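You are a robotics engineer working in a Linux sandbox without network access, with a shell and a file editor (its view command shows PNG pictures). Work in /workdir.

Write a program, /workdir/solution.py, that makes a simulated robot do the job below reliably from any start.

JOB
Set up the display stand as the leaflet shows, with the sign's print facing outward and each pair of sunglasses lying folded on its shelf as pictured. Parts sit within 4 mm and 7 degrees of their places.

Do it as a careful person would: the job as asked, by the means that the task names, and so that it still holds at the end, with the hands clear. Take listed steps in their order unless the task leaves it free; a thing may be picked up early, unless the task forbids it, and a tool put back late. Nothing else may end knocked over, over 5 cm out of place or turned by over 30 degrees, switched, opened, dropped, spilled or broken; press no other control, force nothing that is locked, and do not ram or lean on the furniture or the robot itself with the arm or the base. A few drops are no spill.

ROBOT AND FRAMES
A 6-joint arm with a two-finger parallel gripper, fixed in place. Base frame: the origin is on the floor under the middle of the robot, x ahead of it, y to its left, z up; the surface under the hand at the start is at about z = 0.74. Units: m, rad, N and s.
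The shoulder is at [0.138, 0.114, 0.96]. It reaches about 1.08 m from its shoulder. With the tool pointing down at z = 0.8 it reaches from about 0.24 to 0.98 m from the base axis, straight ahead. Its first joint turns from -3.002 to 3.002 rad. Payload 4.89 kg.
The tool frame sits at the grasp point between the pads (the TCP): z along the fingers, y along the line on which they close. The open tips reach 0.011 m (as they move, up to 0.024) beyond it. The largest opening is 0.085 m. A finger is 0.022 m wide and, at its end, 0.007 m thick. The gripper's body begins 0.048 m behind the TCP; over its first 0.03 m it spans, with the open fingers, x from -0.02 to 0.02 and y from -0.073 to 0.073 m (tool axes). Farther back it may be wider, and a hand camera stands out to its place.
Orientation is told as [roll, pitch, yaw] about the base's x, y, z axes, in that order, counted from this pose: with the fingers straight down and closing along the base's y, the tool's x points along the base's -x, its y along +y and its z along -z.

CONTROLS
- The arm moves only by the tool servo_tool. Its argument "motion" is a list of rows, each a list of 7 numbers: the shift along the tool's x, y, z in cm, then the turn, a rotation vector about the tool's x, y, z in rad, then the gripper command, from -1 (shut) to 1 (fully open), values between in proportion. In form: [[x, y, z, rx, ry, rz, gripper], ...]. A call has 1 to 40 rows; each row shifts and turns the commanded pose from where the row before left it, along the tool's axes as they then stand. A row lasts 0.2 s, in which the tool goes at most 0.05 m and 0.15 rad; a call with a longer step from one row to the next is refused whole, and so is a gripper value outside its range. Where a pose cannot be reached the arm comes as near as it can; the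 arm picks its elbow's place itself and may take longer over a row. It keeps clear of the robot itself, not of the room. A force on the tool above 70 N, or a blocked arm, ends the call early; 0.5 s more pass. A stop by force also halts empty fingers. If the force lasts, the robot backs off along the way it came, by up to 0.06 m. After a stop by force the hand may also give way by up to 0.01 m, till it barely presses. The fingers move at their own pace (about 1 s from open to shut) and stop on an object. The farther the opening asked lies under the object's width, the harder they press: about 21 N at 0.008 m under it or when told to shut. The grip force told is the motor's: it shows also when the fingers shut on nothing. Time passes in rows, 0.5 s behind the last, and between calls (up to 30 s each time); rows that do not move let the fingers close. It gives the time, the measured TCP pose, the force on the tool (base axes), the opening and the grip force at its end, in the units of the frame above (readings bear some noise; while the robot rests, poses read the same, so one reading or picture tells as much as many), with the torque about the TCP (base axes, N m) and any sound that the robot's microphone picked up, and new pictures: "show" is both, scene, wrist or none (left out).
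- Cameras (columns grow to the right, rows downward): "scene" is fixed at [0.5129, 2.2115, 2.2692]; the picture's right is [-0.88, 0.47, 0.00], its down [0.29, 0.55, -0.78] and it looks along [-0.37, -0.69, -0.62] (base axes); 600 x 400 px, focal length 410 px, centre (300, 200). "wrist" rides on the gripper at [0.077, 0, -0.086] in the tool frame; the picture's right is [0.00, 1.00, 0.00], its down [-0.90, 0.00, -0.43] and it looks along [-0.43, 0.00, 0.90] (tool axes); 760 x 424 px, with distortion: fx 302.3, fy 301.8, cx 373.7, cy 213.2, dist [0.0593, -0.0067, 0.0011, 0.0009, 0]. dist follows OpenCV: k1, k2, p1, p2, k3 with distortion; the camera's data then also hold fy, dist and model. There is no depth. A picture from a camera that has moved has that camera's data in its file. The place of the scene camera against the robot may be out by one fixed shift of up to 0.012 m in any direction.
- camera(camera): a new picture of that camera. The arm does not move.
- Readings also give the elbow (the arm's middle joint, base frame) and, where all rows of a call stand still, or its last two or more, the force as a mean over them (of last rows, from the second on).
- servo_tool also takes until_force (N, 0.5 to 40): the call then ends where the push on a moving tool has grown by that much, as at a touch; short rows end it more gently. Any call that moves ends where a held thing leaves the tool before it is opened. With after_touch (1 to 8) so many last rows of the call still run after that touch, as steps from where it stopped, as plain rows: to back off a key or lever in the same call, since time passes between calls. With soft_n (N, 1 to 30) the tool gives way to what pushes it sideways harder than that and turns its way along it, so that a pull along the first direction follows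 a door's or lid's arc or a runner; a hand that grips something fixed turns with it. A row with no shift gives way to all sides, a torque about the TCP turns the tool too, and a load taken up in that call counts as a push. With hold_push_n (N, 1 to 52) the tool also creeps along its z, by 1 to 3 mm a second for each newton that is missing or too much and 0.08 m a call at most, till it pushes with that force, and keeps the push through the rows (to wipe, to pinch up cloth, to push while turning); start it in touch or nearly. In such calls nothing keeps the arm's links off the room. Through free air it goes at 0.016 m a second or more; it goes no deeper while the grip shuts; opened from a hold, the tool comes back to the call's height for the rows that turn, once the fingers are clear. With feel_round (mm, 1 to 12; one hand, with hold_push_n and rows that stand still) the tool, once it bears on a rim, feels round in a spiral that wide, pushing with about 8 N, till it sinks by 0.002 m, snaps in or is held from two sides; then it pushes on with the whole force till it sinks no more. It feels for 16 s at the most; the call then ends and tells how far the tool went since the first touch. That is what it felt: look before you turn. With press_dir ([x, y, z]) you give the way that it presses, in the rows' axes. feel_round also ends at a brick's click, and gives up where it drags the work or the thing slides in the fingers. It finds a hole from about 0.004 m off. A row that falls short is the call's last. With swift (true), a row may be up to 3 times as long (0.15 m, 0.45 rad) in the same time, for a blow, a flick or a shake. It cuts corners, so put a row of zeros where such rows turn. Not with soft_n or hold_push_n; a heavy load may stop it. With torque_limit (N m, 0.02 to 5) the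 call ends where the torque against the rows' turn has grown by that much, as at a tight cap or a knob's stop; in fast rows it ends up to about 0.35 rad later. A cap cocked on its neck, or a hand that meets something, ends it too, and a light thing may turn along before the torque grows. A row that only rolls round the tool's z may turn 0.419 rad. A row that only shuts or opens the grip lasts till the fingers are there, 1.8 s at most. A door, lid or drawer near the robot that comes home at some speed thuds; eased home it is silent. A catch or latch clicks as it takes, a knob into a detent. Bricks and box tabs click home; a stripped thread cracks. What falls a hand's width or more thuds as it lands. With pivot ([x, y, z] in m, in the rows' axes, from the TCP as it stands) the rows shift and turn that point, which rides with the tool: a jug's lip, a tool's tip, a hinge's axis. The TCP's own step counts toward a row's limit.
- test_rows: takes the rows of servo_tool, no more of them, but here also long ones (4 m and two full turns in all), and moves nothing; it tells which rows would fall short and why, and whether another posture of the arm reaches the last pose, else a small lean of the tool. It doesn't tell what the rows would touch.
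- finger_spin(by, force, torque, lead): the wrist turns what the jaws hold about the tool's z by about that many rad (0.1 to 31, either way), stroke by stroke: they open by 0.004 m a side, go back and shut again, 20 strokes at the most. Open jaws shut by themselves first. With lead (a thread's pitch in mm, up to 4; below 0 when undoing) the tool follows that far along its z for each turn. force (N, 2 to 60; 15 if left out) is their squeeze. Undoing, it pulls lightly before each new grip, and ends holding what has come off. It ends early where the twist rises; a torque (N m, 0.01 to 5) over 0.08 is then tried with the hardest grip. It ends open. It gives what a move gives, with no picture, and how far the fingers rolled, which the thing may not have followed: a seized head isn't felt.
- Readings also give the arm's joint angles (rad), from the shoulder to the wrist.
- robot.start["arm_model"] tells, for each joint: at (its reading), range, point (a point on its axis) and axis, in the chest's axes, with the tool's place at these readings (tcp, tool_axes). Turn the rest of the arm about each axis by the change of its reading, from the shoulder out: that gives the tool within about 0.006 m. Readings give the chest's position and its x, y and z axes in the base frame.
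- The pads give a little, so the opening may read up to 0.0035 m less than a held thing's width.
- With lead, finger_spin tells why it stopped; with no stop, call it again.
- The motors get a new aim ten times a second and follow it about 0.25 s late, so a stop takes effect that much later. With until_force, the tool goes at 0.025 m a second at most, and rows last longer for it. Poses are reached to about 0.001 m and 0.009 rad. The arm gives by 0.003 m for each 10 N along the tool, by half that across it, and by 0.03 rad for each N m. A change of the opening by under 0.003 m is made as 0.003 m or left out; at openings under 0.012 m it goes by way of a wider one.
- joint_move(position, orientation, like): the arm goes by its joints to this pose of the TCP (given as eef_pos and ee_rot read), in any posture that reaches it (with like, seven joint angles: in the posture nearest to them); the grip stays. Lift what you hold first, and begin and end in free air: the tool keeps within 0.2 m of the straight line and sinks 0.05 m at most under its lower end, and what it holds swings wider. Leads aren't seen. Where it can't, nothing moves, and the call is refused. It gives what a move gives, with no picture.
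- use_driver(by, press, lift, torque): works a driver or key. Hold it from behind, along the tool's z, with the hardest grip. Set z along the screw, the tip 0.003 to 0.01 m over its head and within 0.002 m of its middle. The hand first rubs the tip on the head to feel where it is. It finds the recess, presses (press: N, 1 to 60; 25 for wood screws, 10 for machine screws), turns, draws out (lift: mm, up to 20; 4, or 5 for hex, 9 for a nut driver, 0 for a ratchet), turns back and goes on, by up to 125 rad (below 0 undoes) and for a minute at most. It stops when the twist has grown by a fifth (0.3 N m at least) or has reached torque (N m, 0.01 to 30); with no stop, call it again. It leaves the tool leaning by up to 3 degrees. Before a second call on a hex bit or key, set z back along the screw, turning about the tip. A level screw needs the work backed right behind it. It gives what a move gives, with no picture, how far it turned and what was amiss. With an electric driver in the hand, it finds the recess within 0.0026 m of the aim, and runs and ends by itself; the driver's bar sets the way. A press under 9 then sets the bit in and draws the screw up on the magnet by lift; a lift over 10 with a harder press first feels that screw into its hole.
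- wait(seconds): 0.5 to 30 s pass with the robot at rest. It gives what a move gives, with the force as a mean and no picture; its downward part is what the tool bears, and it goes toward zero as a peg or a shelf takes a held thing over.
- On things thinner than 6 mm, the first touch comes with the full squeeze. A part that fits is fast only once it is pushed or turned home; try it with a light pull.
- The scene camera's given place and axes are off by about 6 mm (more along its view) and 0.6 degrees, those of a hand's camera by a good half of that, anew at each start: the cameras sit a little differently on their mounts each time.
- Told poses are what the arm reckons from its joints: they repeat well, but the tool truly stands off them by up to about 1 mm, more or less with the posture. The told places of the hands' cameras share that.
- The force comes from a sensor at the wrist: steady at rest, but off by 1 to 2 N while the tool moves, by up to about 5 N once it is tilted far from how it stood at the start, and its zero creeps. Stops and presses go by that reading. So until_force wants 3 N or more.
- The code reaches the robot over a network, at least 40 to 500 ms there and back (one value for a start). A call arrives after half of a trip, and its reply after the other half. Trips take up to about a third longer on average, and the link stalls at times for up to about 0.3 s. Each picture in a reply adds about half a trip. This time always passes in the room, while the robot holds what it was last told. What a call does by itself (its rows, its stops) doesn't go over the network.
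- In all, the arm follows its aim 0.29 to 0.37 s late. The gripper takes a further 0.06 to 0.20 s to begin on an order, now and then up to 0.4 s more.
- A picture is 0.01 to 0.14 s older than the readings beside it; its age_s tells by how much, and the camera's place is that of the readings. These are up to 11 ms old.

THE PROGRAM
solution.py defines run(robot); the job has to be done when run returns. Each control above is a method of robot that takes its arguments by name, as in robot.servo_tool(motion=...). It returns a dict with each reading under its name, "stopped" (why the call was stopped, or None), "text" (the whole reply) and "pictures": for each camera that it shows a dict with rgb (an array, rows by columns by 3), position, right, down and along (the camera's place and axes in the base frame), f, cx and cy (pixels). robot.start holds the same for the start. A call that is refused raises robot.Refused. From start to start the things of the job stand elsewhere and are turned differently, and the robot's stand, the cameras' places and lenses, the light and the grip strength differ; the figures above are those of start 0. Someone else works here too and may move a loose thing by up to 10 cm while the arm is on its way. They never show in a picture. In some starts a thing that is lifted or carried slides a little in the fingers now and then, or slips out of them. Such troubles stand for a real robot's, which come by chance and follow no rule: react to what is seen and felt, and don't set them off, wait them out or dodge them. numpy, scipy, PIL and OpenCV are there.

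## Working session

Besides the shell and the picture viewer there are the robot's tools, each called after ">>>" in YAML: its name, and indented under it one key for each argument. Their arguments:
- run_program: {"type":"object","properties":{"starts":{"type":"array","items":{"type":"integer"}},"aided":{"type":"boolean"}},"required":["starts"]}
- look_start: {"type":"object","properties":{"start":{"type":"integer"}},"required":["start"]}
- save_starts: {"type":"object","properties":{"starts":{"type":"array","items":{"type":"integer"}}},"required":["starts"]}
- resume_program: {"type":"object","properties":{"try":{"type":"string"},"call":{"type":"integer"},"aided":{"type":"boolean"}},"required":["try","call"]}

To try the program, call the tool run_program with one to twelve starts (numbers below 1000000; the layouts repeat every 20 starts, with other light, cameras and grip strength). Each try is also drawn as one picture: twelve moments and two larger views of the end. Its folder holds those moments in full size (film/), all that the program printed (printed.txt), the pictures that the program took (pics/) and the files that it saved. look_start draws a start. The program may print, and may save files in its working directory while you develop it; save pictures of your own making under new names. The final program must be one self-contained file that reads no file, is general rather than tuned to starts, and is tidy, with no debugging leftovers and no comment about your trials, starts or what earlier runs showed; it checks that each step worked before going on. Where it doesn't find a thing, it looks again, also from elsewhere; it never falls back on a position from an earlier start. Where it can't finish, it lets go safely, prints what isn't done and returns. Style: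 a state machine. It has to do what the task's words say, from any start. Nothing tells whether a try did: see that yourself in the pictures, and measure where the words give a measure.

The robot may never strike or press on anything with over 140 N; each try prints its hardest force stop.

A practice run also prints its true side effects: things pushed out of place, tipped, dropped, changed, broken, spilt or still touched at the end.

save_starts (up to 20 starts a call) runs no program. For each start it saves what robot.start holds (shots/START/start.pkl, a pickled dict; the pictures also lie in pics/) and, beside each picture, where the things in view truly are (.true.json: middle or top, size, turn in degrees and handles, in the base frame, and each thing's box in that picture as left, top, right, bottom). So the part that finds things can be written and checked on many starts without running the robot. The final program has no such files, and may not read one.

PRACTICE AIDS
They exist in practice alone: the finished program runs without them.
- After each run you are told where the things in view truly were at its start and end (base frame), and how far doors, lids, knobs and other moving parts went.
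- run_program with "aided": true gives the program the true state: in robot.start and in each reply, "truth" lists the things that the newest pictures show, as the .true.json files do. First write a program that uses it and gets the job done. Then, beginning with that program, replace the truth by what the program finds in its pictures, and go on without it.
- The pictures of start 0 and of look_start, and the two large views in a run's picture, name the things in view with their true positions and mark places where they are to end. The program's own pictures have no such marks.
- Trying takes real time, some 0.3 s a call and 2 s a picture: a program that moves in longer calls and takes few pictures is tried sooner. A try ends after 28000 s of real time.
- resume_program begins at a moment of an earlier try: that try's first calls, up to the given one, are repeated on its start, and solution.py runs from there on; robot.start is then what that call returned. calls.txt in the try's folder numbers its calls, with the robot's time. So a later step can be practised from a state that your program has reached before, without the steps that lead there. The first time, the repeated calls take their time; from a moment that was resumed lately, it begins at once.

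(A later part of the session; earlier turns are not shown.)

>>> run_program:
  starts: [1]

```text
start 1: the program ran to its end; ended at 118 s after 99 calls; force stops 0; side effects: none; picture: runs/004_start1/film.png
truly, at the start (base frame, m): walnut display base middle [0.521, -0.223, 0.754], turned 126.0 degrees; short brass post middle [0.734, 0.069, 0.77], turned -134.0 degrees; white display shelf middle [0.647, -0.02, 0.756], turned -134.0 degrees; yellow sunglasses middle [0.363, -0.536, 0.763], turned -145.0 degrees; medium brass post middle [0.794, 0.011, 0.787], turned -134.0 degrees; white display shelf middle [0.707, -0.078, 0.756], turned -134.0 degrees; teal sunglasses middle [0.317, -0.469, 0.765], turned -145.0 degrees; tall brass post middle [0.853, -0.046, 0.805], turned -134.0 degrees; white display shelf middle [0.766, -0.136, 0.756], turned -134.0 degrees; pink sunglasses middle [0.268, -0.4, 0.763], turned -145.0 degrees; black name sign middle [0.216, -0.538, 0.776], turned 125.0 degrees; post tray middle [0.727, -0.057, 0.751], turned -134.0 degrees; display leaflet middle [0.693, -0.513, 0.873], turned -137.0 degrees
truly, at the end (base frame, m): walnut display base middle [0.521, -0.223, 0.754], turned 126.0 degrees; short brass post middle [0.734, 0.069, 0.77], turned -134.0 degrees; white display shelf middle [0.647, -0.02, 0.756], turned -134.0 degrees; medium brass post middle [0.794, 0.011, 0.787], turned -134.0 degrees; white display shelf middle [0.707, -0.078, 0.756], turned -134.0 degrees; tall brass post middle [0.853, -0.046, 0.805], turned -134.0 degrees; white display shelf middle [0.766, -0.136, 0.756], turned -134.0 degrees; post tray middle [0.727, -0.057, 0.751], turned -134.0 degrees; brown sample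 box right side middle [0.666, -0.133, 0.531], turned to 0.0 degrees (shut 90.0, open 0.0); brown sample box middle [0.746, -0.214, 0.531], turned 135.0 degrees; brown sample box right lid wing middle [0.538, -0.275, 0.531], turned to 0.0 degrees (shut 90.0, open 0.0); brown sample box back wall middle [0.678, -0.282, 0.531], turned to -0.0 degrees (shut 90.0, open 0.0)
truly, parts that move: brown sample box right lid wing turns from 90 (shut) to 0 (open) degrees: 0 at the start, 0 to 0 on the way, 0 at the end; yellow sunglasses outer arm turns from 0 (shut) to 86 (open) degrees: 0.7 at the start, 0.7 to 0.7 on the way, 0.7 at the end; pink sunglasses inner arm turns from 0 (shut) to 86 (open) degrees: -0 at the start, -0 to -0 on the way, -0 at the end; teal sunglasses inner arm turns from 0 (shut) to 86 (open) degrees: -0 at the start, -0 to -0 on the way, -0 at the end; pink sunglasses outer arm turns from 0 (shut) to 86 (open) degrees: 0.7 at the start, 0.7 to 0.7 on the way, 0.7 at the end; teal sunglasses outer arm turns from 0 (shut) to 86 (open) degrees: -0 at the start, -0 to -0 on the way, -0 at the end; brown sample box lid turns from 90 (shut) to 0 (open) degrees: 0 at the start, 0 to 0 on the way, 0 at the end; brown sample box right side turns from 90 (shut) to 0 (open) degrees: 0 at the start, 0 to 0 on the way, 0 at the end
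t: 35.6
eef_pos: [0.5205, -0.1877, 0.9441]
ee_rot: [0.147, 0.368, 2.482]
ft_force: [0.7, -0.3, 0.8]
torque: [0.09, 0.11, 0.02]
grip_width: 0.0851
finger_force: 0.1
joint angles: [-0.571, 0.028, 0.0, 2.241, 2.625, 1.749, -3.058]
elbow: [0.0741, -0.0011, 1.385]
out of reach, approached as far as the arm can: row 1 (row 1: joint 6 at its end (1 is at the shoulder); short by 0.003 m and 0.14 rad)
joints allow a turn about the tool's z of: [6.109, 0.0]
chest position: [0.0001, 0.0001, 0.9599]
chest axes: [[1.0, 0.0, 0.0], [0.0, 1.0, 0.0], [0.0, 0.0, 1.0]]
(0.03, 0, 0) [0.5204, -0.1877, 0.9441] [0.147, 0.368, 2.482] 36.7
(0.03, 0, 0) [0.5215, -0.1882, 0.944] [0.147, 0.368, 2.482] 37.8
(0.03, 0, 0) [0.5214, -0.1882, 0.944] [0.147, 0.368, 2.482] 38.9
(0.03, 0, 0) [0.5214, -0.1882, 0.944] [0.147, 0.368, 2.482] 40.0
(0, 0.03, 0) [0.5213, -0.1884, 0.9451] [0.147, 0.368, 2.482] 41.0
(0, 0.03, 0) [0.5213, -0.1884, 0.9451] [0.147, 0.368, 2.482] 42.1
(0, 0.03, 0) [0.5213, -0.1884, 0.9451] [0.147, 0.368, 2.482] 43.2
(0, 0.03, 0) [0.5213, -0.1884, 0.9451] [0.147, 0.368, 2.482] 44.3
(0, 0, 0.03) [0.5213, -0.1884, 0.9451] [0.147, 0.368, 2.482] 45.4
(0, 0, 0.03) [0.5213, -0.1883, 0.944] [0.147, 0.368, 2.482] 46.5
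(0, 0, 0.03) [0.5214, -0.1883, 0.944] [0.147, 0.368, 2.482] 47.5
(0.1, 0, 0) [0.5219, -0.1891, 0.9444] [0.147, 0.368, 2.482] 48.6
(-0.1, 0, 0) [0.5218, -0.1891, 0.9444] [0.147, 0.368, 2.482] 49.8
(0, 0, 0) [0.5218, -0.1891, 0.9444] [0.147, 0.368, 2.482] 50.8
(0, 0, 0) [0.5219, -0.1891, 0.9444] [0.147, 0.368, 2.482] 51.9
(0.003, 0, 0) [0.5219, -0.1891, 0.9444] [0.147, 0.368, 2.482] 53.0
(0.003, 0, 0) [0.5219, -0.1891, 0.9444] [0.147, 0.368, 2.482] 55.0
(0.003, 0, 0) [0.5219, -0.1891, 0.9444] [0.147, 0.368, 2.482] 56.1
(0, 0, 0.003) [0.5214, -0.19, 0.9444] [0.139, 0.363, 2.479] 57.2
(0, 0, 0.003) [0.5215, -0.19, 0.9443] [0.139, 0.363, 2.479] 58.2
(0, 0, 0.003) [0.5215, -0.19, 0.9443] [0.139, 0.363, 2.479] 59.3
[0.6, -0.1, 0.9] [0.522, -0.1877, 0.9444] [0.139, 0.363, 2.479]
[0.6, -0.1, 0.9] [0.5229, -0.1869, 0.9442] [0.139, 0.363, 2.479]
[0.6, -0.1, 0.9] [0.5236, -0.1862, 0.9443] [0.14, 0.363, 2.487]
[0.6, -0.1, 0.9] [0.5245, -0.1855, 0.9432] [0.148, 0.361, 2.49]
[0.35, -0.45, 0.9] [0.5242, -0.1842, 0.9435] [0.15, 0.361, 2.49]
[0.35, -0.45, 0.9] [0.5243, -0.1844, 0.9435] [0.148, 0.361, 2.49]
[0.35, -0.45, 0.9] [0.525, -0.1836, 0.9433] [0.157, 0.361, 2.499]
[0.35, -0.45, 0.9] [0.5248, -0.1838, 0.9433] [0.156, 0.361, 2.499]
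```

```bash
cd /workdir; cat > dev/lib0.py <<'E'
import numpy as np, cv2, pickle, json
from scipy.spatial.transform import Rotation as Rot
R0=np.diag([-1.,1.,-1.])
CAM_P=np.array([0.077,0,-0.086]); CAM_ALONG=np.array([-0.4305,0,0.9026])
def rot_of(rpy): return Rot.from_euler('xyz',rpy).as_matrix()@R0
def rpy_of(R): return Rot.from_matrix(R@R0).as_euler('xyz')
def down(yaw,pitch=0.): return rot_of([0,pitch,yaw])
def wrap(a): return (a+np.pi)%(2*np.pi)-np.pi
def pan(p):
    r=np.hypot(p[0]-0.06,p[1]); return np.arctan2(p[1],p[0]-0.06)-np.arcsin(min(1,0.134/r))
class Arm:
    def __init__(s,robot):
        s.r=robot; s.last=robot.start; s.g=s.last['grip_width']/0.085*2-1 if s.last['finger_force']<5 else -1; s.g=min(s.g,1.0)
        s.sync()
    def sync(s):
        s.p=np.array(s.last['eef_pos']); s.R=rot_of(s.last['ee_rot'])
    def rows(s,p,R,step=0.045,turn=0.14):
        e0=rpy_of(s.R); e1=rpy_of(R); q=s.last['joint angles']
        m=q[0]-q[6]; e0[2]=m+wrap(e0[2]-m); m=pan(p); e1[2]=m+wrap(e1[2]-m)
        n=max(1,int(np.ceil(max(np.linalg.norm(p-s.p)/step,np.linalg.norm(e1-e0)/turn))))
        out=[];Rc=s.R.copy()
        for i in range(n):
            d=Rc.T@((p-s.p)/n); Rn=rot_of(e0+(e1-e0)*(i+1)/n)
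            out.append([*(d*100),*Rot.from_matrix(Rc.T@Rn).as_rotvec(),s.g]); Rc=Rn
        return [[float(v) for v in r] for r in out]
    def move(s,p,R=None,step=0.045,show=None,**kw):
        p=np.array(p,float); R=s.R if R is None else R
        rows=s.rows(p,R,step)
        while rows:
            k=dict(kw)
            if show and len(rows)<=40: k['show']=show
            s.last=s.r.servo_tool(motion=rows[:40],**k); rows=rows[40:]
            if s.last['stopped']: print('STOP',s.last['stopped']);break
        s.p,s.R=p,R
        if s.last['stopped'] or 'out of reach' in s.last['text']: s.sync()
        if 'out of reach' in s.last['text']: print(s.last['text'])
        return s.last
    def grip(s,w,n=1):
        s.g=float(np.clip(w/0.085*2-1,-1,1))
        s.last=s.r.servo_tool(motion=[[0,0,0,0,0,0,s.g]]*n); return s.last
E
cat > dev/p2.py <<'E'
def run(robot):
    a=Arm(robot); out=[]
    y=np.radians(-47)
    def keep(r,tag):
        out.append(dict(r,tag=tag))
    def look(t,d,yw,tl,tag):
        R=down(yw,np.radians(25.5)-tl)
        cam=np.array(t)-R@CAM_ALONG*d
        a.move(cam-R@CAM_P,R)
        p0=a.last['eef_pos']
        a.last=robot.wait(seconds=0.5)
        print(tag,np.round((a.last['eef_pos']-a.p)*1e3,1),np.round(wrap(a.last['ee_rot']-rpy_of(a.R))*1e3,0),np.round((np.array(p0)-a.last['eef_pos'])*1e3,1))
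        r=robot.camera(camera='wrist'); keep(dict(a.last,pictures=r['pictures']),tag)
    a.move(a.p+[0,0,0.03])
    B=[0.521,-0.223,0.768]
    for yw,tl,d in[(-47,0,.25),(-47,25,.2),(0,25,.25),(50,10,.25),(100,25,.22),(100,0,.3),(-100,25,.25),(-140,10,.25),(-140,35,.25),(-47,25,.35)]:
        look(B,d,np.radians(yw),np.radians(tl),'base')
    # fine positioning
    a.move([0.52,-0.22,0.9],down(0))
    for d in[(.03,0,0)]*6+[(0,.03,0)]*6+[(0,0,.03)]*4+[(-.18,-.18,-.12),(0,0,0),(0,0,0)]:
        r=robot.servo_tool(motion=[[*d,0,0,0,1]]); print(d,r['eef_pos'],r['ee_rot'],r['joint angles'])
    a.last=r
    g=np.radians(-55)
    a.move([0.36,-0.5,0.95],down(g))
    for c in([0.363,-0.536,0.77],[0.317,-0.469,0.77],[0.268,-0.4,0.77]):
        look(c,0.17,g,0,'gl')
        look(c,0.16,g,np.radians(25),'gl')
    look([0.268,-0.4,0.76],0.17,g,np.radians(68),'gl')
    a.move(a.p+[0,0,0.1])
    look([0.317,-0.469,0.76],0.25,g+np.pi/2,np.radians(40),'gl')
    a.move(a.p+[0,0,0.1])
    look([0.317,-0.469,0.76],0.22,g-np.pi/2,np.radians(65),'gl')
    a.move(a.p+[0,0,0.15])
    look([0.693-0.083-0.035,-0.513-0.078+0.037,0.80],0.17,y,np.radians(45),'leaf')
    a.move(a.p+[-0.03,0.03,0.12])
    a.move([0.6,0.03,0.95])
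    look([0.647,-0.02,0.755],0.19,np.radians(-44),np.radians(76),'shelf')
    pickle.dump(out,open('out.pkl','wb'))
E
cat dev/lib0.py dev/p2.py > solution.py
```

```text
(no output)
```

>>> run_program:
  starts: [1]

```text
start 1: the program ran to its end; ended at 123 s after 90 calls; force stops 0; side effects: none; picture: runs/005_start1/film.png
truly, at the start (base frame, m): walnut display base middle [0.521, -0.223, 0.754], turned 126.0 degrees; short brass post middle [0.734, 0.069, 0.77], turned -134.0 degrees; white display shelf middle [0.647, -0.02, 0.756], turned -134.0 degrees; yellow sunglasses middle [0.363, -0.536, 0.763], turned -145.0 degrees; medium brass post middle [0.794, 0.011, 0.787], turned -134.0 degrees; white display shelf middle [0.707, -0.078, 0.756], turned -134.0 degrees; teal sunglasses middle [0.317, -0.469, 0.765], turned -145.0 degrees; tall brass post middle [0.853, -0.046, 0.805], turned -134.0 degrees; white display shelf middle [0.766, -0.136, 0.756], turned -134.0 degrees; pink sunglasses middle [0.268, -0.4, 0.763], turned -145.0 degrees; black name sign middle [0.216, -0.538, 0.776], turned 125.0 degrees; post tray middle [0.727, -0.057, 0.751], turned -134.0 degrees; display leaflet middle [0.693, -0.513, 0.873], turned -137.0 degrees
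truly, at the end (base frame, m): walnut display base middle [0.521, -0.223, 0.754], turned 126.0 degrees; short brass post middle [0.734, 0.069, 0.77], turned -134.0 degrees; white display shelf middle [0.647, -0.02, 0.756], turned -134.0 degrees; medium brass post middle [0.794, 0.011, 0.787], turned -134.0 degrees; white display shelf middle [0.707, -0.078, 0.756], turned -134.0 degrees; tall brass post middle [0.853, -0.046, 0.805], turned -134.0 degrees; white display shelf middle [0.766, -0.136, 0.756], turned -134.0 degrees; post tray middle [0.727, -0.057, 0.751], turned -134.0 degrees; brown sample box right side middle [0.666, -0.133, 0.531], turned to 0.0 degrees (shut 90.0, open 0.0); brown sample box middle [0.746, -0.214, 0.531], turned 135.0 degrees; brown sample box right lid wing middle [0.538, -0.275, 0.531], turned to 0.0 degrees (shut 90.0, open 0.0); brown sample box back wall middle [0.678, -0.282, 0.531], turned to -0.0 degrees (shut 90.0, open 0.0)
truly, parts that move: brown sample box right lid wing turns from 90 (shut) to 0 (open) degrees: 0 at the start, 0 to 0 on the way, 0 at the end; yellow sunglasses outer arm turns from 0 (shut) to 86 (open) degrees: 0.7 at the start, 0.7 to 0.7 on the way, 0.7 at the end; pink sunglasses inner arm turns from 0 (shut) to 86 (open) degrees: -0 at the start, -0 to -0 on the way, -0 at the end; teal sunglasses inner arm turns from 0 (shut) to 86 (open) degrees: -0 at the start, -0 to -0 on the way, -0 at the end; pink sunglasses outer arm turns from 0 (shut) to 86 (open) degrees: 0.7 at the start, 0.7 to 0.7 on the way, 0.7 at the end; teal sunglasses outer arm turns from 0 (shut) to 86 (open) degrees: -0 at the start, -0 to -0 on the way, -0 at the end; brown sample box lid turns from 90 (shut) to 0 (open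) degrees: 0 at the start, 0 to 0 on the way, 0 at the end; brown sample box right side turns from 90 (shut) to 0 (open) degrees: 0 at the start, 0 to 0 on the way, 0 at the end
04, -0.003] [-0.71, 0.182, 0.0, 2.035, 2.218, 1.576, -0.707]
(0, 0.03, 0) [0.5182, -0.2193, 0.9002] [-0.005, 0.004, -0.003] [-0.71, 0.182, 0.0, 2.035, 2.218, 1.576, -0.707]
(0, 0.03, 0) [0.5182, -0.2193, 0.9002] [-0.005, 0.004, -0.003] [-0.71, 0.182, 0.0, 2.035, 2.218, 1.576, -0.707]
(0, 0.03, 0) [0.5174, -0.2187, 0.9002] [-0.005, 0.002, -0.003] [-0.71, 0.18, 0.0, 2.037, 2.218, 1.576, -0.707]
(0, 0.03, 0) [0.518, -0.2179, 0.9001] [-0.005, 0.004, -0.003] [-0.709, 0.182, 0.0, 2.037, 2.218, 1.576, -0.705]
(0, 0.03, 0) [0.518, -0.2179, 0.9001] [-0.005, 0.004, -0.003] [-0.709, 0.182, 0.0, 2.037, 2.218, 1.576, -0.705]
(0, 0, 0.03) [0.518, -0.2179, 0.9001] [-0.005, 0.004, -0.003] [-0.709, 0.182, 0.0, 2.037, 2.218, 1.576, -0.705]
(0, 0, 0.03) [0.518, -0.2179, 0.9001] [-0.005, 0.004, -0.003] [-0.709, 0.182, 0.0, 2.037, 2.218, 1.576, -0.705]
(0, 0, 0.03) [0.5183, -0.2179, 0.8992] [-0.005, 0.004, -0.003] [-0.709, 0.183, 0.0, 2.037, 2.222, 1.576, -0.705]
(0, 0, 0.03) [0.5183, -0.2179, 0.8995] [-0.005, 0.004, -0.003] [-0.709, 0.182, 0.0, 2.037, 2.22, 1.576, -0.705]
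(-0.18, -0.18, -0.12) [0.5194, -0.2192, 0.8999] [-0.005, 0.004, -0.003] [-0.709, 0.185, 0.0, 2.032, 2.217, 1.576, -0.705]
(0, 0, 0) [0.5194, -0.2192, 0.9] [-0.005, 0.004, -0.003] [-0.709, 0.185, 0.0, 2.032, 2.217, 1.576, -0.705]
(0, 0, 0) [0.5194, -0.2192, 0.9] [-0.005, 0.004, -0.003] [-0.709, 0.185, 0.0, 2.032, 2.217, 1.576, -0.705]
gl [-0.7  1.   0.4] [-5. -0. -2.] [ 0.   0.  -0.4]
gl [-0.7  0.4  0.5] [ 2.  3. -2.] [-0.1  0.1  0. ]
gl [-0.2  1.   1.2] [ 0. -2. -2.] [0.1 0.1 0.1]
gl [-0.3  0.3  0.7] [ 0.  0. -4.] [0.  0.2 0. ]
gl [-0.4  1.   1.1] [ 2. -2. -3.] [-0.2  0.2  0. ]
gl [-0.2  1.2  0.6] [ 2.  3. -2.] [0. 0. 0.]
t: 89.2
eef_pos: [0.2474, -0.37, 0.8155]
ee_rot: [-0.005, -0.63, -0.962]
ft_force: [1.4, -0.5, 1.0]
torque: [0.17, 0.2, 0.0]
grip_width: 0.0851
finger_force: 0.2
joint angles: [-1.682, 0.379, 0.0, 2.777, 3.66, 1.176, -0.616]
elbow: [0.05, -0.1571, 1.355]
out of reach, approached as far as the arm can: row 6 (row 6: the arm would meet the robot's body; short by 0.008 m and 0.105 rad)
joints allow a turn about the tool's z of: [3.665, -2.443]
chest position: [0.0001, 0.0001, 0.9599]
chest axes: [[1.0, 0.0, 0.0], [0.0, 1.0, 0.0], [0.0, 0.0, 1.0]]
gl [ 0.1 -0.1 -0.2] [1. 0. 0.] [-0.1  0.1  0.2]
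gl [ 0.1 -0.7 -0.9] [-2.  0.  3.] [-0.1 -0.1  0. ]
gl [ 0.1 -0.4  0.5] [ 7. -4.  4.] [0.1 0.1 0.1]
leaf [0.2 0.6 1.1] [ 2. -4.  3.] [ 0.  -0.2  0. ]
shelf [-1.4  1.9  0.1] [-3. -6. 11.] [ 0.2 -0.1  1.1]
```

```bash
cd /workdir; head -18 runs/005_start1/printed.txt | cut -c1-110; python3 -c "
import cv2,pickle,numpy as np
o=pickle.load(open('runs/005_start1/out.pkl','rb'))
ims=[cv2.rotate(r['pictures']['wrist']['rgb'][...,::-1].copy(),cv2.ROTATE_180) for r in o]
g=ims[10:]
cv2.imwrite('dev/a.png',np.vstack([np.hstack([g[0],g[2]]),np.hstack([g[6],g[7]]),np.hstack([g[8],g[10]])]))
cv2.imwrite('dev/b.png',cv2.resize(g[9][110:380,180:580],None,fx=3,fy=3,interpolation=cv2.INTER_CUBIC))
"
```

```text
base [-0.2  0.2  0.2] [ 2. -4.  3.] [ 0.1 -0.2  0. ]
base [0.4 0.2 0. ] [0. 0. 1.] [0.1 0.  0.2]
base [-0.2  0.3 -0.4] [-2.  1.  0.] [-0.1  0.1  0.1]
base [0.4 0.4 0.1] [ 2. -4. -6.] [ 0.1 -0.1  0.1]
base [-0.7  0.4  0.2] [ 2.  0. -3.] [-0.1 -0.1  0. ]
base [-0.3  0.1  0.3] [-1.  2. -3.] [-0.1  0.3  0.1]
base [-0.6  0.5  0.3] [ 3.  0. -2.] [ 0.   0.1 -0.1]
base [-0.4  0.5 -0.3] [ 0. -1.  3.] [-0.1 -0.1  0. ]
base [ 0.  -0.1  0.1] [-2.  4.  1.] [0.2 0.2 0.1]
base [0.2 0.7 0.8] [ 0.  0. -2.] [-0.3 -0.1 -1.1]
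(0.03, 0, 0) [0.5195, -0.2193, 0.9001] [-0.005, 0.004, -0.003] [-0.709, 0.185, 0.0, 2.032, 2.218, 1.576, -0.70
(0.03, 0, 0) [0.5195, -0.2193, 0.9] [-0.005, 0.004, -0.003] [-0.709, 0.185, 0.0, 2.032, 2.217, 1.576, -0.705]
(0.03, 0, 0) [0.5188, -0.2202, 0.9] [-0.005, 0.002, -0.003] [-0.71, 0.185, 0.0, 2.032, 2.218, 1.576, -0.707]
(0.03, 0, 0) [0.5188, -0.2202, 0.9] [-0.005, 0.004, -0.003] [-0.71, 0.185, 0.0, 2.032, 2.218, 1.576, -0.707]
(0.03, 0, 0) [0.5182, -0.2193, 0.9003] [-0.005, 0.002, -0.003] [-0.71, 0.182, 0.0, 2.035, 2.218, 1.576, -0.707
(0.03, 0, 0) [0.5182, -0.2193, 0.9002] [-0.005, 0.004, -0.003] [-0.71, 0.182, 0.0, 2.035, 2.218, 1.576, -0.707
(0, 0.03, 0) [0.5182, -0.2193, 0.9002] [-0.005, 0.004, -0.003] [-0.71, 0.182, 0.0, 2.035, 2.218, 1.576, -0.707
(0, 0.03, 0) [0.5182, -0.2193, 0.9002] [-0.005, 0.004, -0.003] [-0.71, 0.182, 0.0, 2.035, 2.218, 1.576, -0.707
```

View /workdir/dev/a.png

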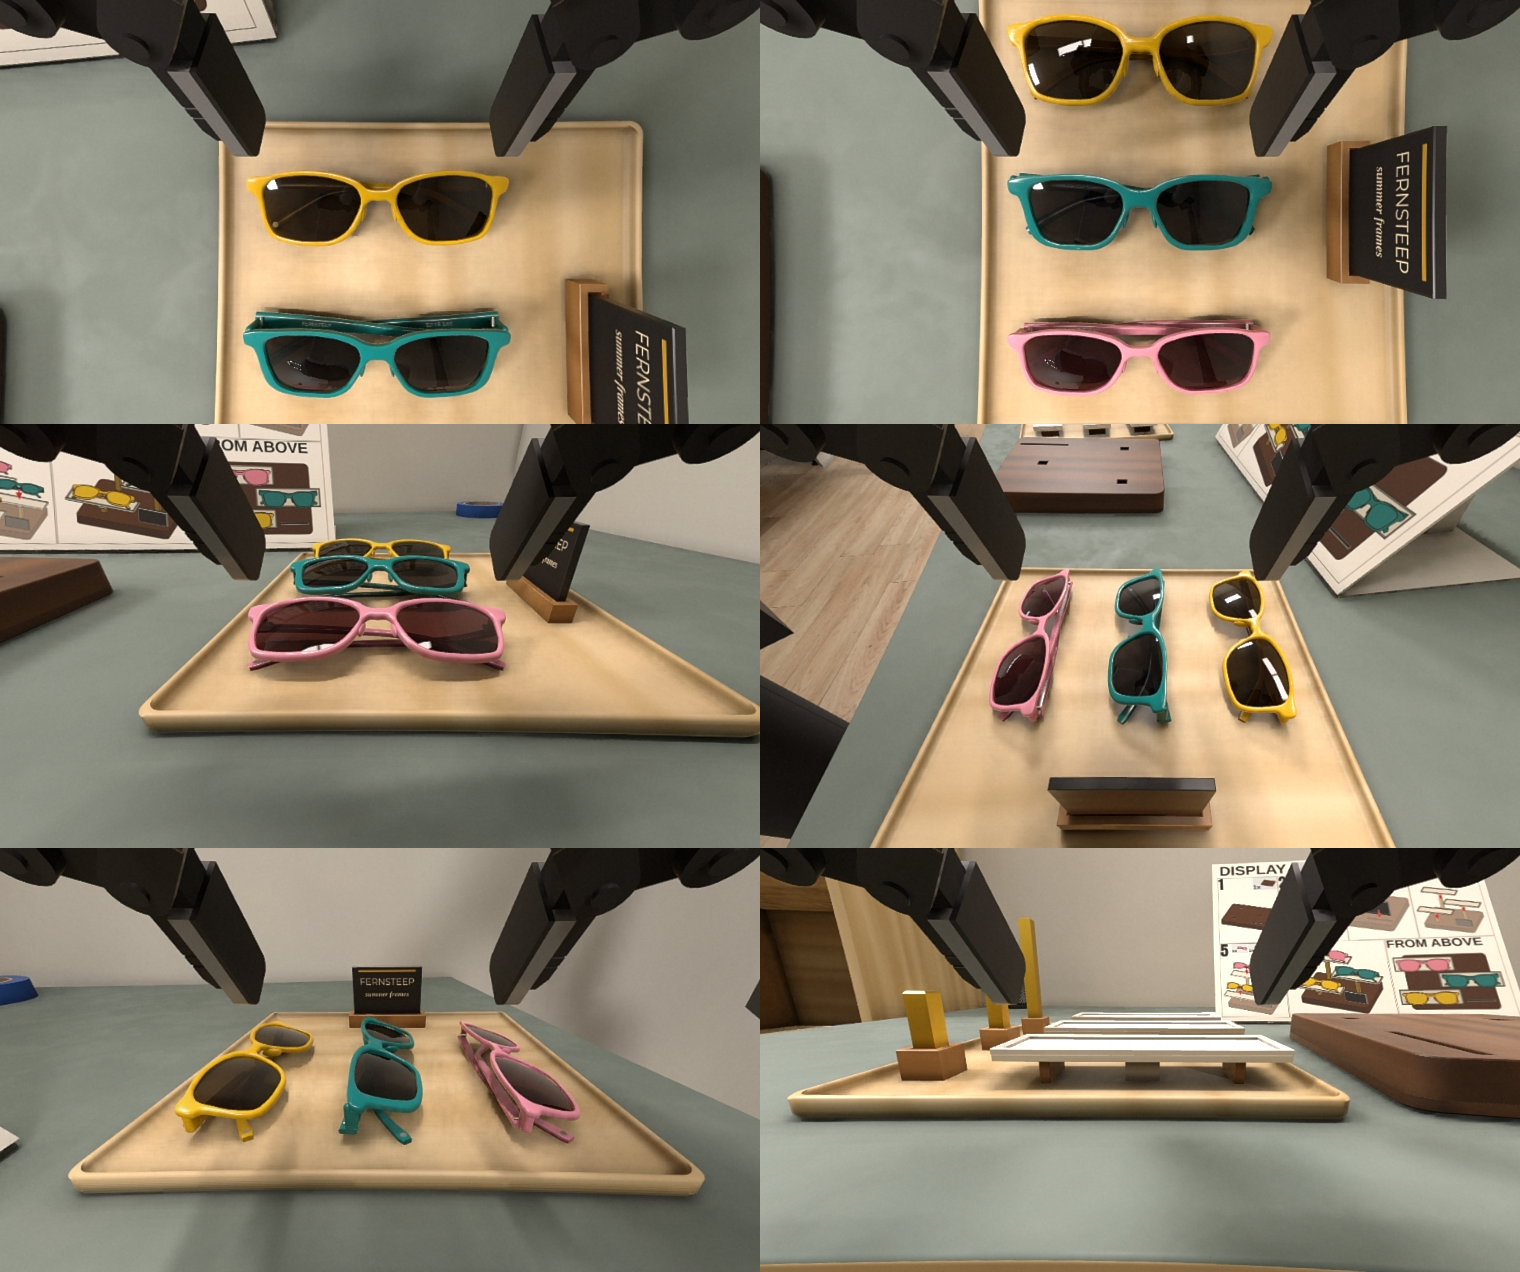

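View /workdir/dev/b.png

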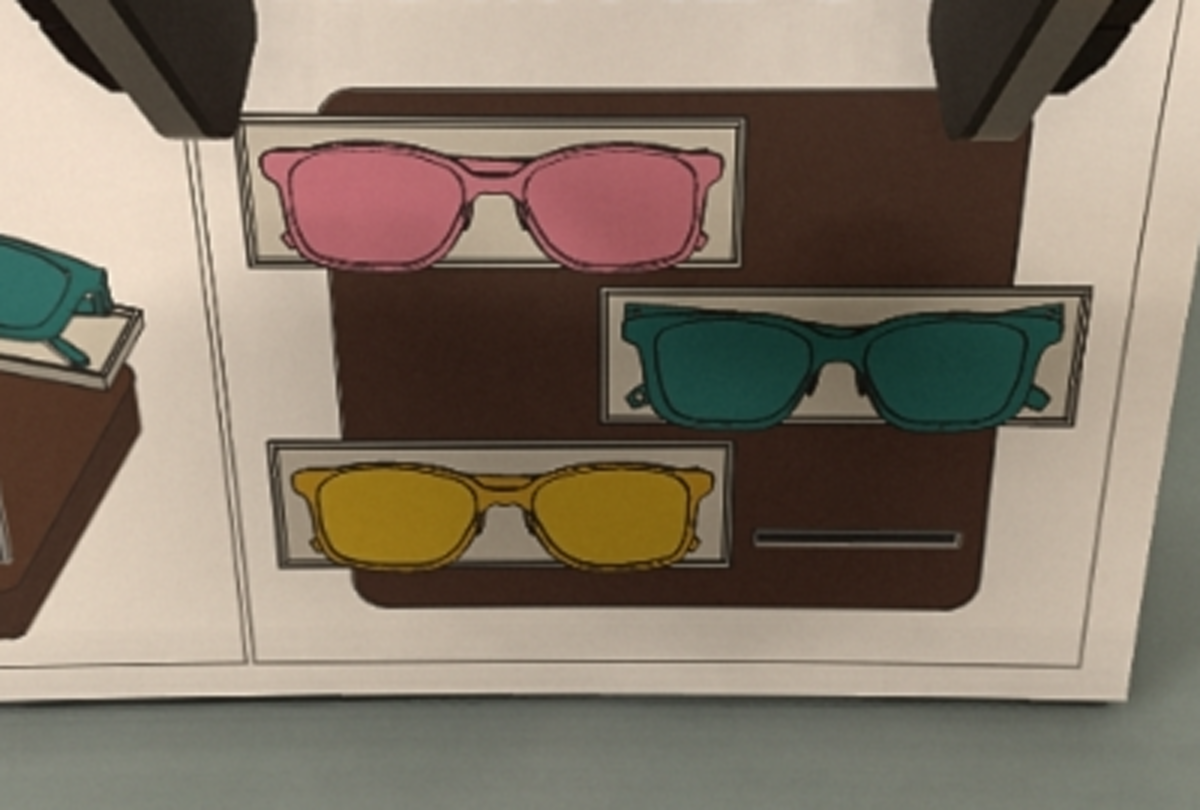

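```bash
cd /workdir; cat > dev/leaf.py <<'E'
import cv2,pickle,numpy as np
o=pickle.load(open('runs/005_start1/out.pkl','rb'))
p=o[19]['pictures']['wrist']
K=np.array([[p['f'],0,p['cx']],[0,p['fy'],p['cy']],[0,0,1]])
S=4;K2=K.copy();K2[:2]*=S
mx,my=cv2.initUndistortRectifyMap(K,np.array(p['dist']),None,K2,(760*S,424*S),cv2.CV_32F)
im=cv2.rotate(cv2.remap(p['rgb'][...,::-1],mx,my,cv2.INTER_CUBIC),cv2.ROTATE_180)
g=cv2.GaussianBlur(im.astype(np.float32).mean(2),(0,0),2)
def und(x,y):
    u=759-(180+(x+.5)/3-.5);v=423-(110+(y+.5)/3-.5)
    q=cv2.undistortPoints(np.array([[[u,v]]]),K,np.array(p['dist']),P=K2)[0,0]
    return np.array([760*S-1-q[0],424*S-1-q[1]])
def line(segs):
    P=[]
    for a,b in segs:
        a,b=und(*a),und(*b);d=(b-a)/np.linalg.norm(b-a);n=np.array([-d[1],d[0]])
        for t in np.linspace(0,1,20):
            s=np.arange(-12,12,.25);q=a+(b-a)*t+s[:,None]*n
            v=cv2.remap(g,q[None,:,0].astype('f'),q[None,:,1].astype('f'),1)[0]
            P.append(q[np.argmax(abs(np.gradient(v)))])
    l=cv2.fitLine(np.array(P,'f'),cv2.DIST_HUBER,0,.01,.01).ravel()
    return np.cross([l[2],l[3],1],[l[2]+l[0],l[3]+l[1],1])
T=line([((370,89),(900,90))]);B=line([((400,607),(930,610))]);L=line([((329,280),(341,430))]);R=line([((1027,160),(1016,275)),((996,440),(982,570))])
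X=lambda a,b:(np.cross(a,b)/np.cross(a,b)[2])[:2]
src=np.array([X(T,L),X(T,R),X(B,R),X(B,L)],'f')
k=5
dst=np.array([[-110,-90],[110,-90],[110,90],[-110,90]],'f')*k+[750,480]
H=cv2.getPerspectiveTransform(src,dst.astype('f'))
r=cv2.warpPerspective(im,H,(1500,960),flags=cv2.INTER_CUBIC)
r=np.clip(r*1.5,0,255).astype('uint8')
cv2.imwrite('dev/leaf_rect.png',r)
for x in range(-140,150,10):
    cv2.line(r,(750+x*k,0),(750+x*k,15),(255,0,0));cv2.putText(r,str(x),(738+x*k,27),0,.4,(255,0,0))
for y in range(-90,100,10):
    cv2.line(r,(0,480-y*k),(15,480-y*k),(255,0,0));cv2.putText(r,str(y),(17,484-y*k),0,.4,(255,0,0))
cv2.imwrite('dev/a.png',r)
E
python3 dev/leaf.py
```

```text
(no output)
```

View /workdir/dev/a.png

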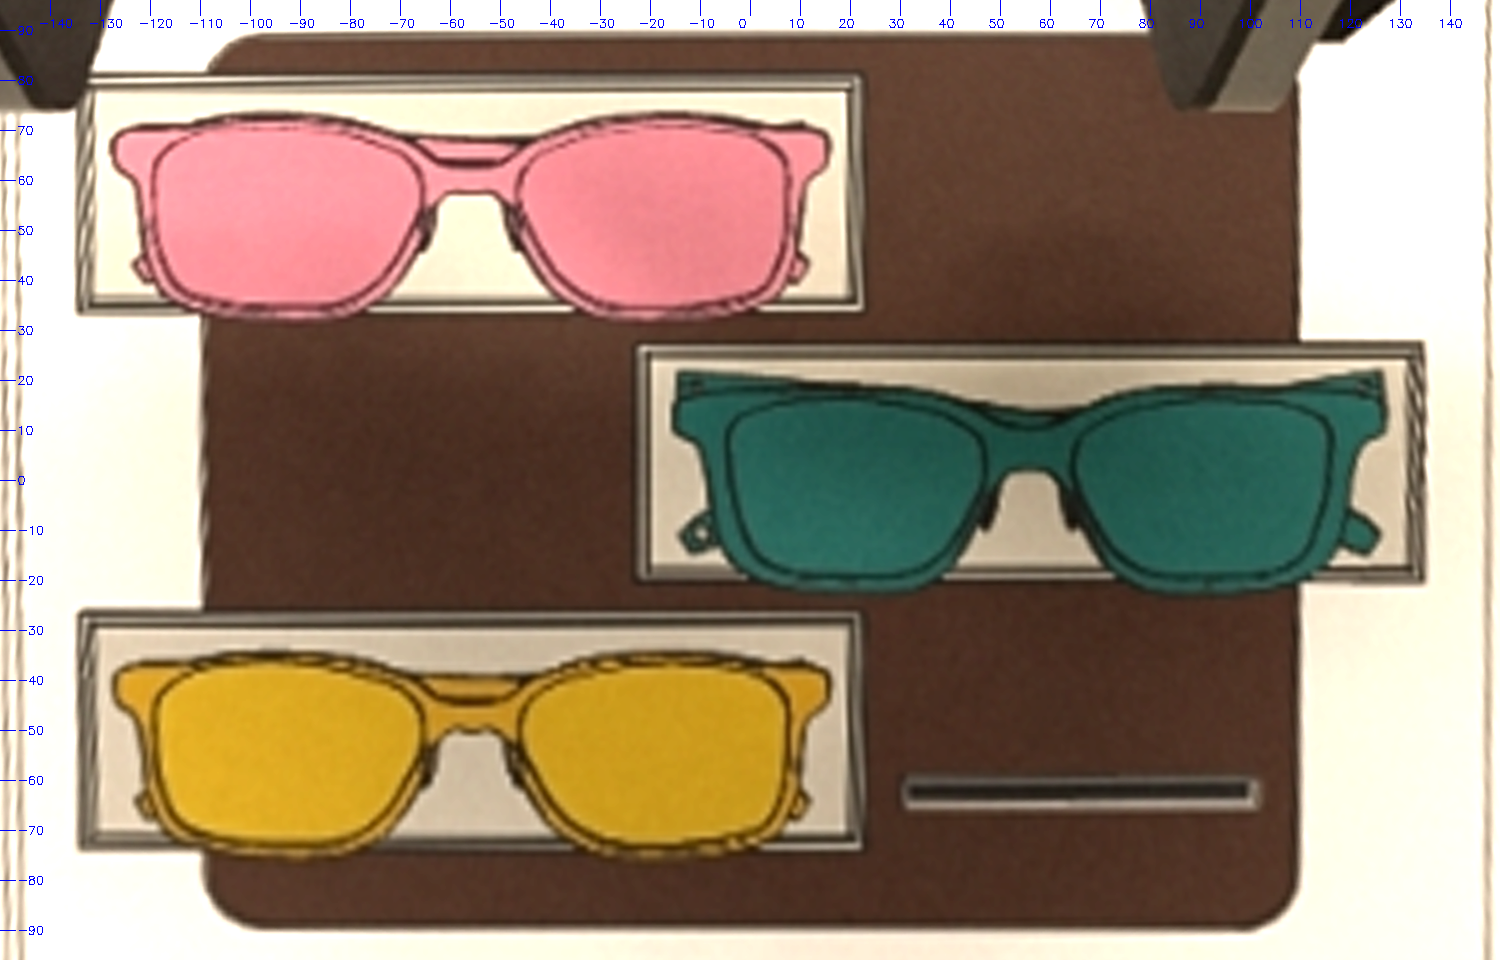

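```bash
cd /workdir
cat > dev/cam.py <<'E'
import numpy as np, cv2, pickle
from scipy.spatial.transform import Rotation as Rot
from scipy.optimize import least_squares
class View:
    def __init__(s,p,mount=np.zeros(6)):
        s.rgb=p['rgb']; s.img=cv2.GaussianBlur(p['rgb'].astype(np.float32),(0,0),0.7)
        A=np.array([p['right'],p['down'],p['along']]).T; u,_,v=np.linalg.svd(A); s.A0=u@v; s.c0=np.array(p['position'])
        s.f=np.array([p['f'],p.get('fy',p['f'])]); s.pp=np.array([p['cx'],p['cy']]); s.d=np.array(p.get('dist',np.zeros(5)))
        s.set(mount)
    def set(s,m):
        s.c=s.c0+s.A0@m[:3]; s.A=s.A0@Rot.from_rotvec(m[3:6]).as_matrix(); s.fs=1+(m[6] if len(m)>6 else 0)
    def proj(s,P):
        q=(np.asarray(P)-s.c)@s.A; z=np.maximum(q[...,2],1e-3); x=q[...,0]/z; y=q[...,1]/z
        r=np.minimum(x*x+y*y,4); k1,k2,p1,p2,k3=s.d; g=1+r*(k1+r*(k2+r*k3))
        return np.stack([x*g+2*p1*x*y+p2*(r+2*x*x),y*g+p1*(r+2*y*y)+2*p2*x*y],-1)*s.f*s.fs+s.pp
    def sample(s,uv,img=None):
        uv=uv.astype(np.float32)
        return cv2.remap(s.img if img is None else img,uv[...,0],uv[...,1],cv2.INTER_LINEAR)
    def ortho(s,c,yaw,w,h,res):
        x,y=np.meshgrid((np.arange(int(w/res))-(int(w/res)-1)/2)*res,-(np.arange(int(h/res))-(int(h/res)-1)/2)*res)
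        P=np.stack([c[0]+x*np.cos(yaw)-y*np.sin(yaw),c[1]+x*np.sin(yaw)+y*np.cos(yaw),np.full_like(x,c[2])],-1)
        uv=s.proj(P).astype('f')
        return cv2.remap(s.rgb,uv[...,0],uv[...,1],cv2.INTER_CUBIC)
def Rz(a): return Rot.from_euler('z',a).as_matrix()
def rect(cx,cy,w,h,step,inset=0.):
    P=[];N=[]
    for sg in(1,-1):
        for t in np.linspace(-w/2+inset,w/2-inset,max(2,int((w-2*inset)/step)+1)): P.append([cx+t,cy+sg*h/2,0]);N.append([0,sg,0])
        for t in np.linspace(-h/2+inset,h/2-inset,max(2,int((h-2*inset)/step)+1)): P.append([cx+sg*w/2,cy+t,0]);N.append([sg,0,0])
    return np.array(P,float),np.array(N,float)
def search(v,P,N,rng):
    uv=v.proj(P);T=np.cross(N,[0,0,1]);t=v.proj(P+T*1e-3)-uv;t/=np.linalg.norm(t,axis=1)[:,None]
    n=np.stack([t[:,1],-t[:,0]],1);n*=np.sign(((v.proj(P+N*1e-3)-uv)*n).sum(1))[:,None]
    s=np.arange(-rng,rng+.01,.25)
    I=np.log(v.sample(uv[:,None]+s[None,:,None]*n[:,None])+25)
    I=v.sample(uv[:,None]+s[None,:,None]*n[:,None])
    G=np.linalg.norm(I[:,4:]-I[:,:-4],axis=2);k=G.argmax(1)
    ok=(k>0)&(k<G.shape[1]-1)&(G.max(1)>6)&(uv[:,0]>8)&(uv[:,0]<752)&(uv[:,1]>8)&(uv[:,1]<416)
    w=np.clip(G-0.7*G.max(1)[:,None],0,None)*(abs(np.arange(G.shape[1])-k[:,None])<8)
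    off=(w*s[2:-2]).sum(1)/(w.sum(1)+1e-9)
    return uv+off[:,None]*n,n,ok
E
cat > dev/cal1.py <<'E'
from cam import *
o=pickle.load(open('runs/005_start1/out.pkl','rb'))
V=[View(r['pictures']['wrist']) for r in o[:10]]
geo0=np.array([.22,.18, -.056,.056,.056,.002,-.056,-.051,.066,-.063,.013,.071,.006])
def model(g):
    L=[rect(0,0,g[0],g[1],.006,.015)]+[rect(g[2+2*i],g[3+2*i],g[10],g[10],.002,.002) for i in range(3)]+[rect(g[8],g[9],g[11],g[12],.003,.002)]
    return L
cnt=[len(l[0]) for l in model(geo0)]
def model(g):
    out=[]
    for i,(l,c,sz,sz0) in enumerate(zip(M0,[(0,0),g[2:4],g[4:6],g[6:8],g[8:10]],[g[:2],[g[10]]*2,[g[10]]*2,[g[10]]*2,g[11:13]],[geo0[:2],[geo0[10]]*2,[geo0[10]]*2,[geo0[10]]*2,geo0[11:13]])):
        P=l[0].copy();P[:,:2]=P[:,:2]*np.array(sz)/sz0+c;out.append(P)
    return np.vstack(out),np.vstack([l[1] for l in M0])
M0=[rect(0,0,.22,.18,.006,.015)]+[rect(0,0,.013,.013,.002,.002)]*3+[rect(0,0,.071,.006,.003,.002)]
best=None
for yaw in (126,-54):
  x=np.r_[np.zeros(7),.521,-.223,.768,np.radians(yaw),geo0]
  def world(x):
    P,N=model(x[11:]);R=Rz(x[10]);return P@R.T+x[7:10],N@R.T
  for rng in(10,6,4,3,2.5,2.5):
    P,N=world(x);obs=[]
    for v in V: v.set(x[:7]);obs.append(search(v,P,N,rng))
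    def res(x):
        P,N=world(x);r=[]
        for v,(e,n,ok) in zip(V,obs):
            v.set(x[:7]);r.append(((v.proj(P)-e)*n).sum(1)[ok])
        return np.concatenate(r+[(x[11:]-geo0)*(3000 if rng>5 else 100),x[6:7]*50])
    s=least_squares(res,x,loss='cauchy',f_scale=rng/6,x_scale=1e-3);x=s.x
  print(yaw,np.median(abs(s.fun)),np.round(x[:7]*1e3,2),np.round(x[7:10],4),np.degrees(x[10]),np.round(x[11:]*1e3,2))
  if best is None or s.cost<best[0]: best=(s.cost,x)
x=best[1];np.save('dev/m5.npy',x)
P,N=world(x)
ims=[]
for v in V:
    v.set(x[:7]);ims.append(v.ortho(x[7:10],x[10],.24,.2,.0006))
    e,n,ok=search(v,P,N,2.5)
    def r2(d):
        return ((v.proj(P+[d[0],d[1],d[2]])-e)*n).sum(1)[ok]
    print(np.round(least_squares(r2,[0,0,0.],loss='cauchy',f_scale=.4,x_scale=1e-3).x*1e3,2))
cv2.imwrite('dev/a.png',np.vstack([np.hstack(ims[:3]),np.hstack(ims[4:7])])[...,::-1])
E
PYTHONPATH=dev python3 dev/cal1.py
```

```text
Traceback (most recent call last):
  File "/workdir/dev/cal1.py", line 1, in <module>
    from cam import *
  File "/workdir/dev/cam.py", line 1, in <module>
    import numpy as np, cv2, pickle
ModuleNotFoundError: No module named 'cv2'
```

View /workdir/dev/a.png

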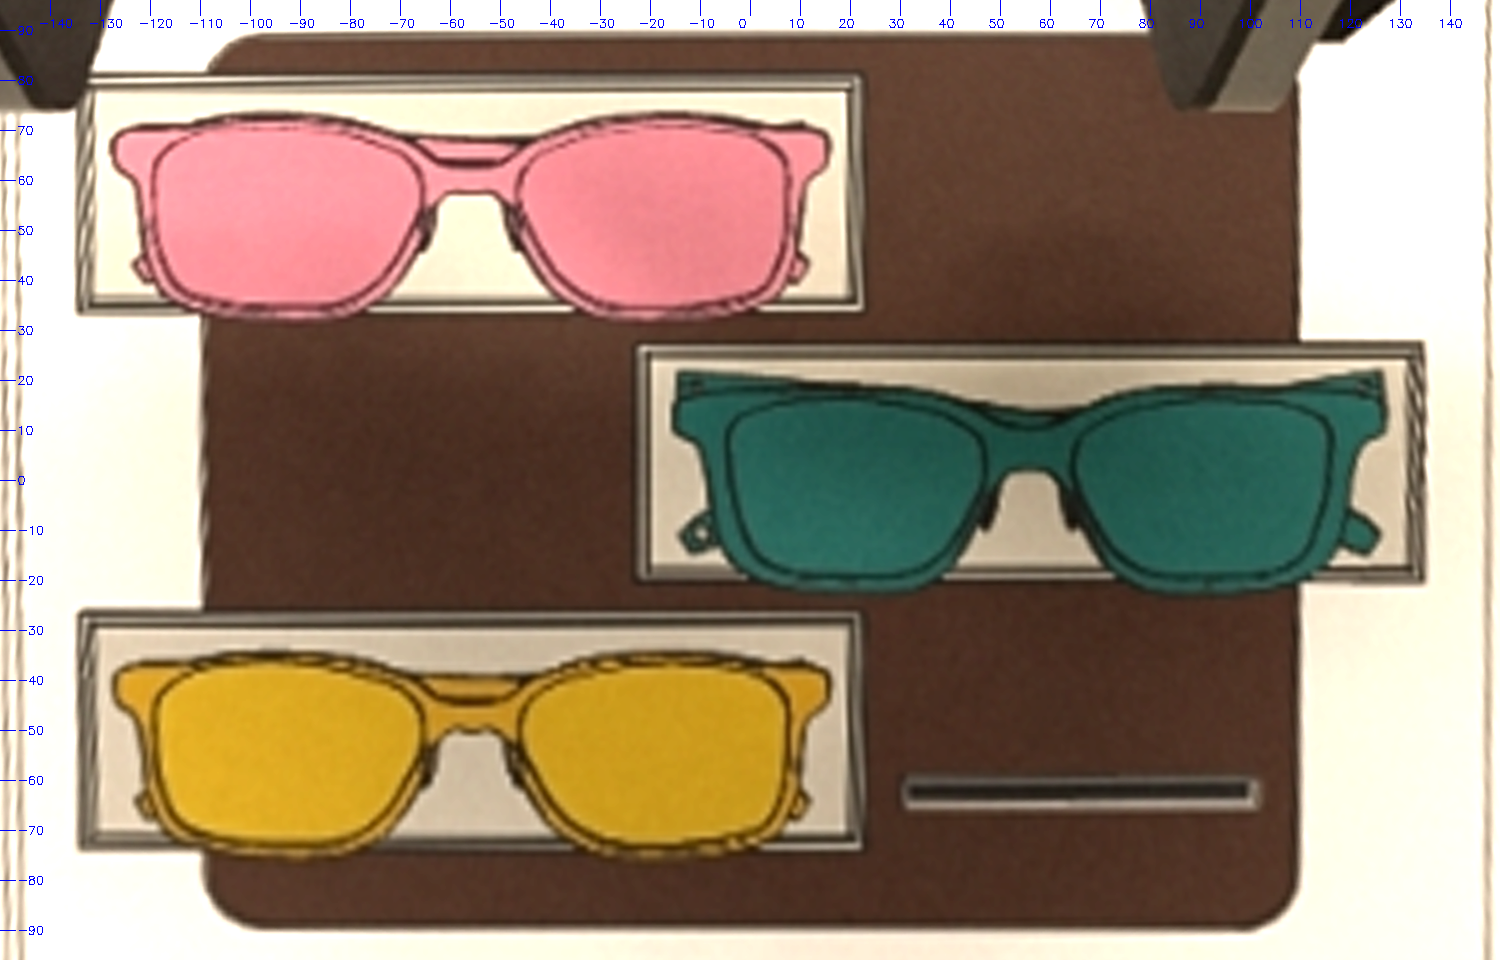

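```bash
cd /workdir; python3 dev/cal1.py
```

```text
126 0.22614331064619816 [-3.01 -0.24  6.7  -1.98  1.24 -0.09 14.4 ] [ 0.5187 -0.2216  0.7674] 125.84050337679183 [217.15 177.11 -55.37  57.37  55.12   3.96 -55.41 -49.18  65.01 -58.21
  12.74  70.88   0.  ]
-54 0.2711786928809892 [-3.03 -0.82  6.92 -3.69  1.28 -0.36 13.11] [ 0.5187 -0.2217  0.7671] -54.12924345139608 [ 2.1743e+02  1.7738e+02 -5.5320e+01  5.8290e+01  5.6000e+01  6.0000e-01
 -5.6000e+01 -5.1000e+01  7.2690e+01 -5.7490e+01 -5.0000e-02  7.1970e+01
  1.2690e+01]
[-0.08 -0.1   0.45]
[-0.15  0.12 -0.38]
[ 0.2   0.11 -0.3 ]
[ 0.01  0.14 -0.01]
[ 0.14  0.05 -0.2 ]
[0.15 0.13 0.1 ]
[-0.09  0.22  0.06]
[ 0.14 -0.08  0.19]
[ 0.06 -0.35  0.  ]
[ 0.63 -0.44 -1.34]
```

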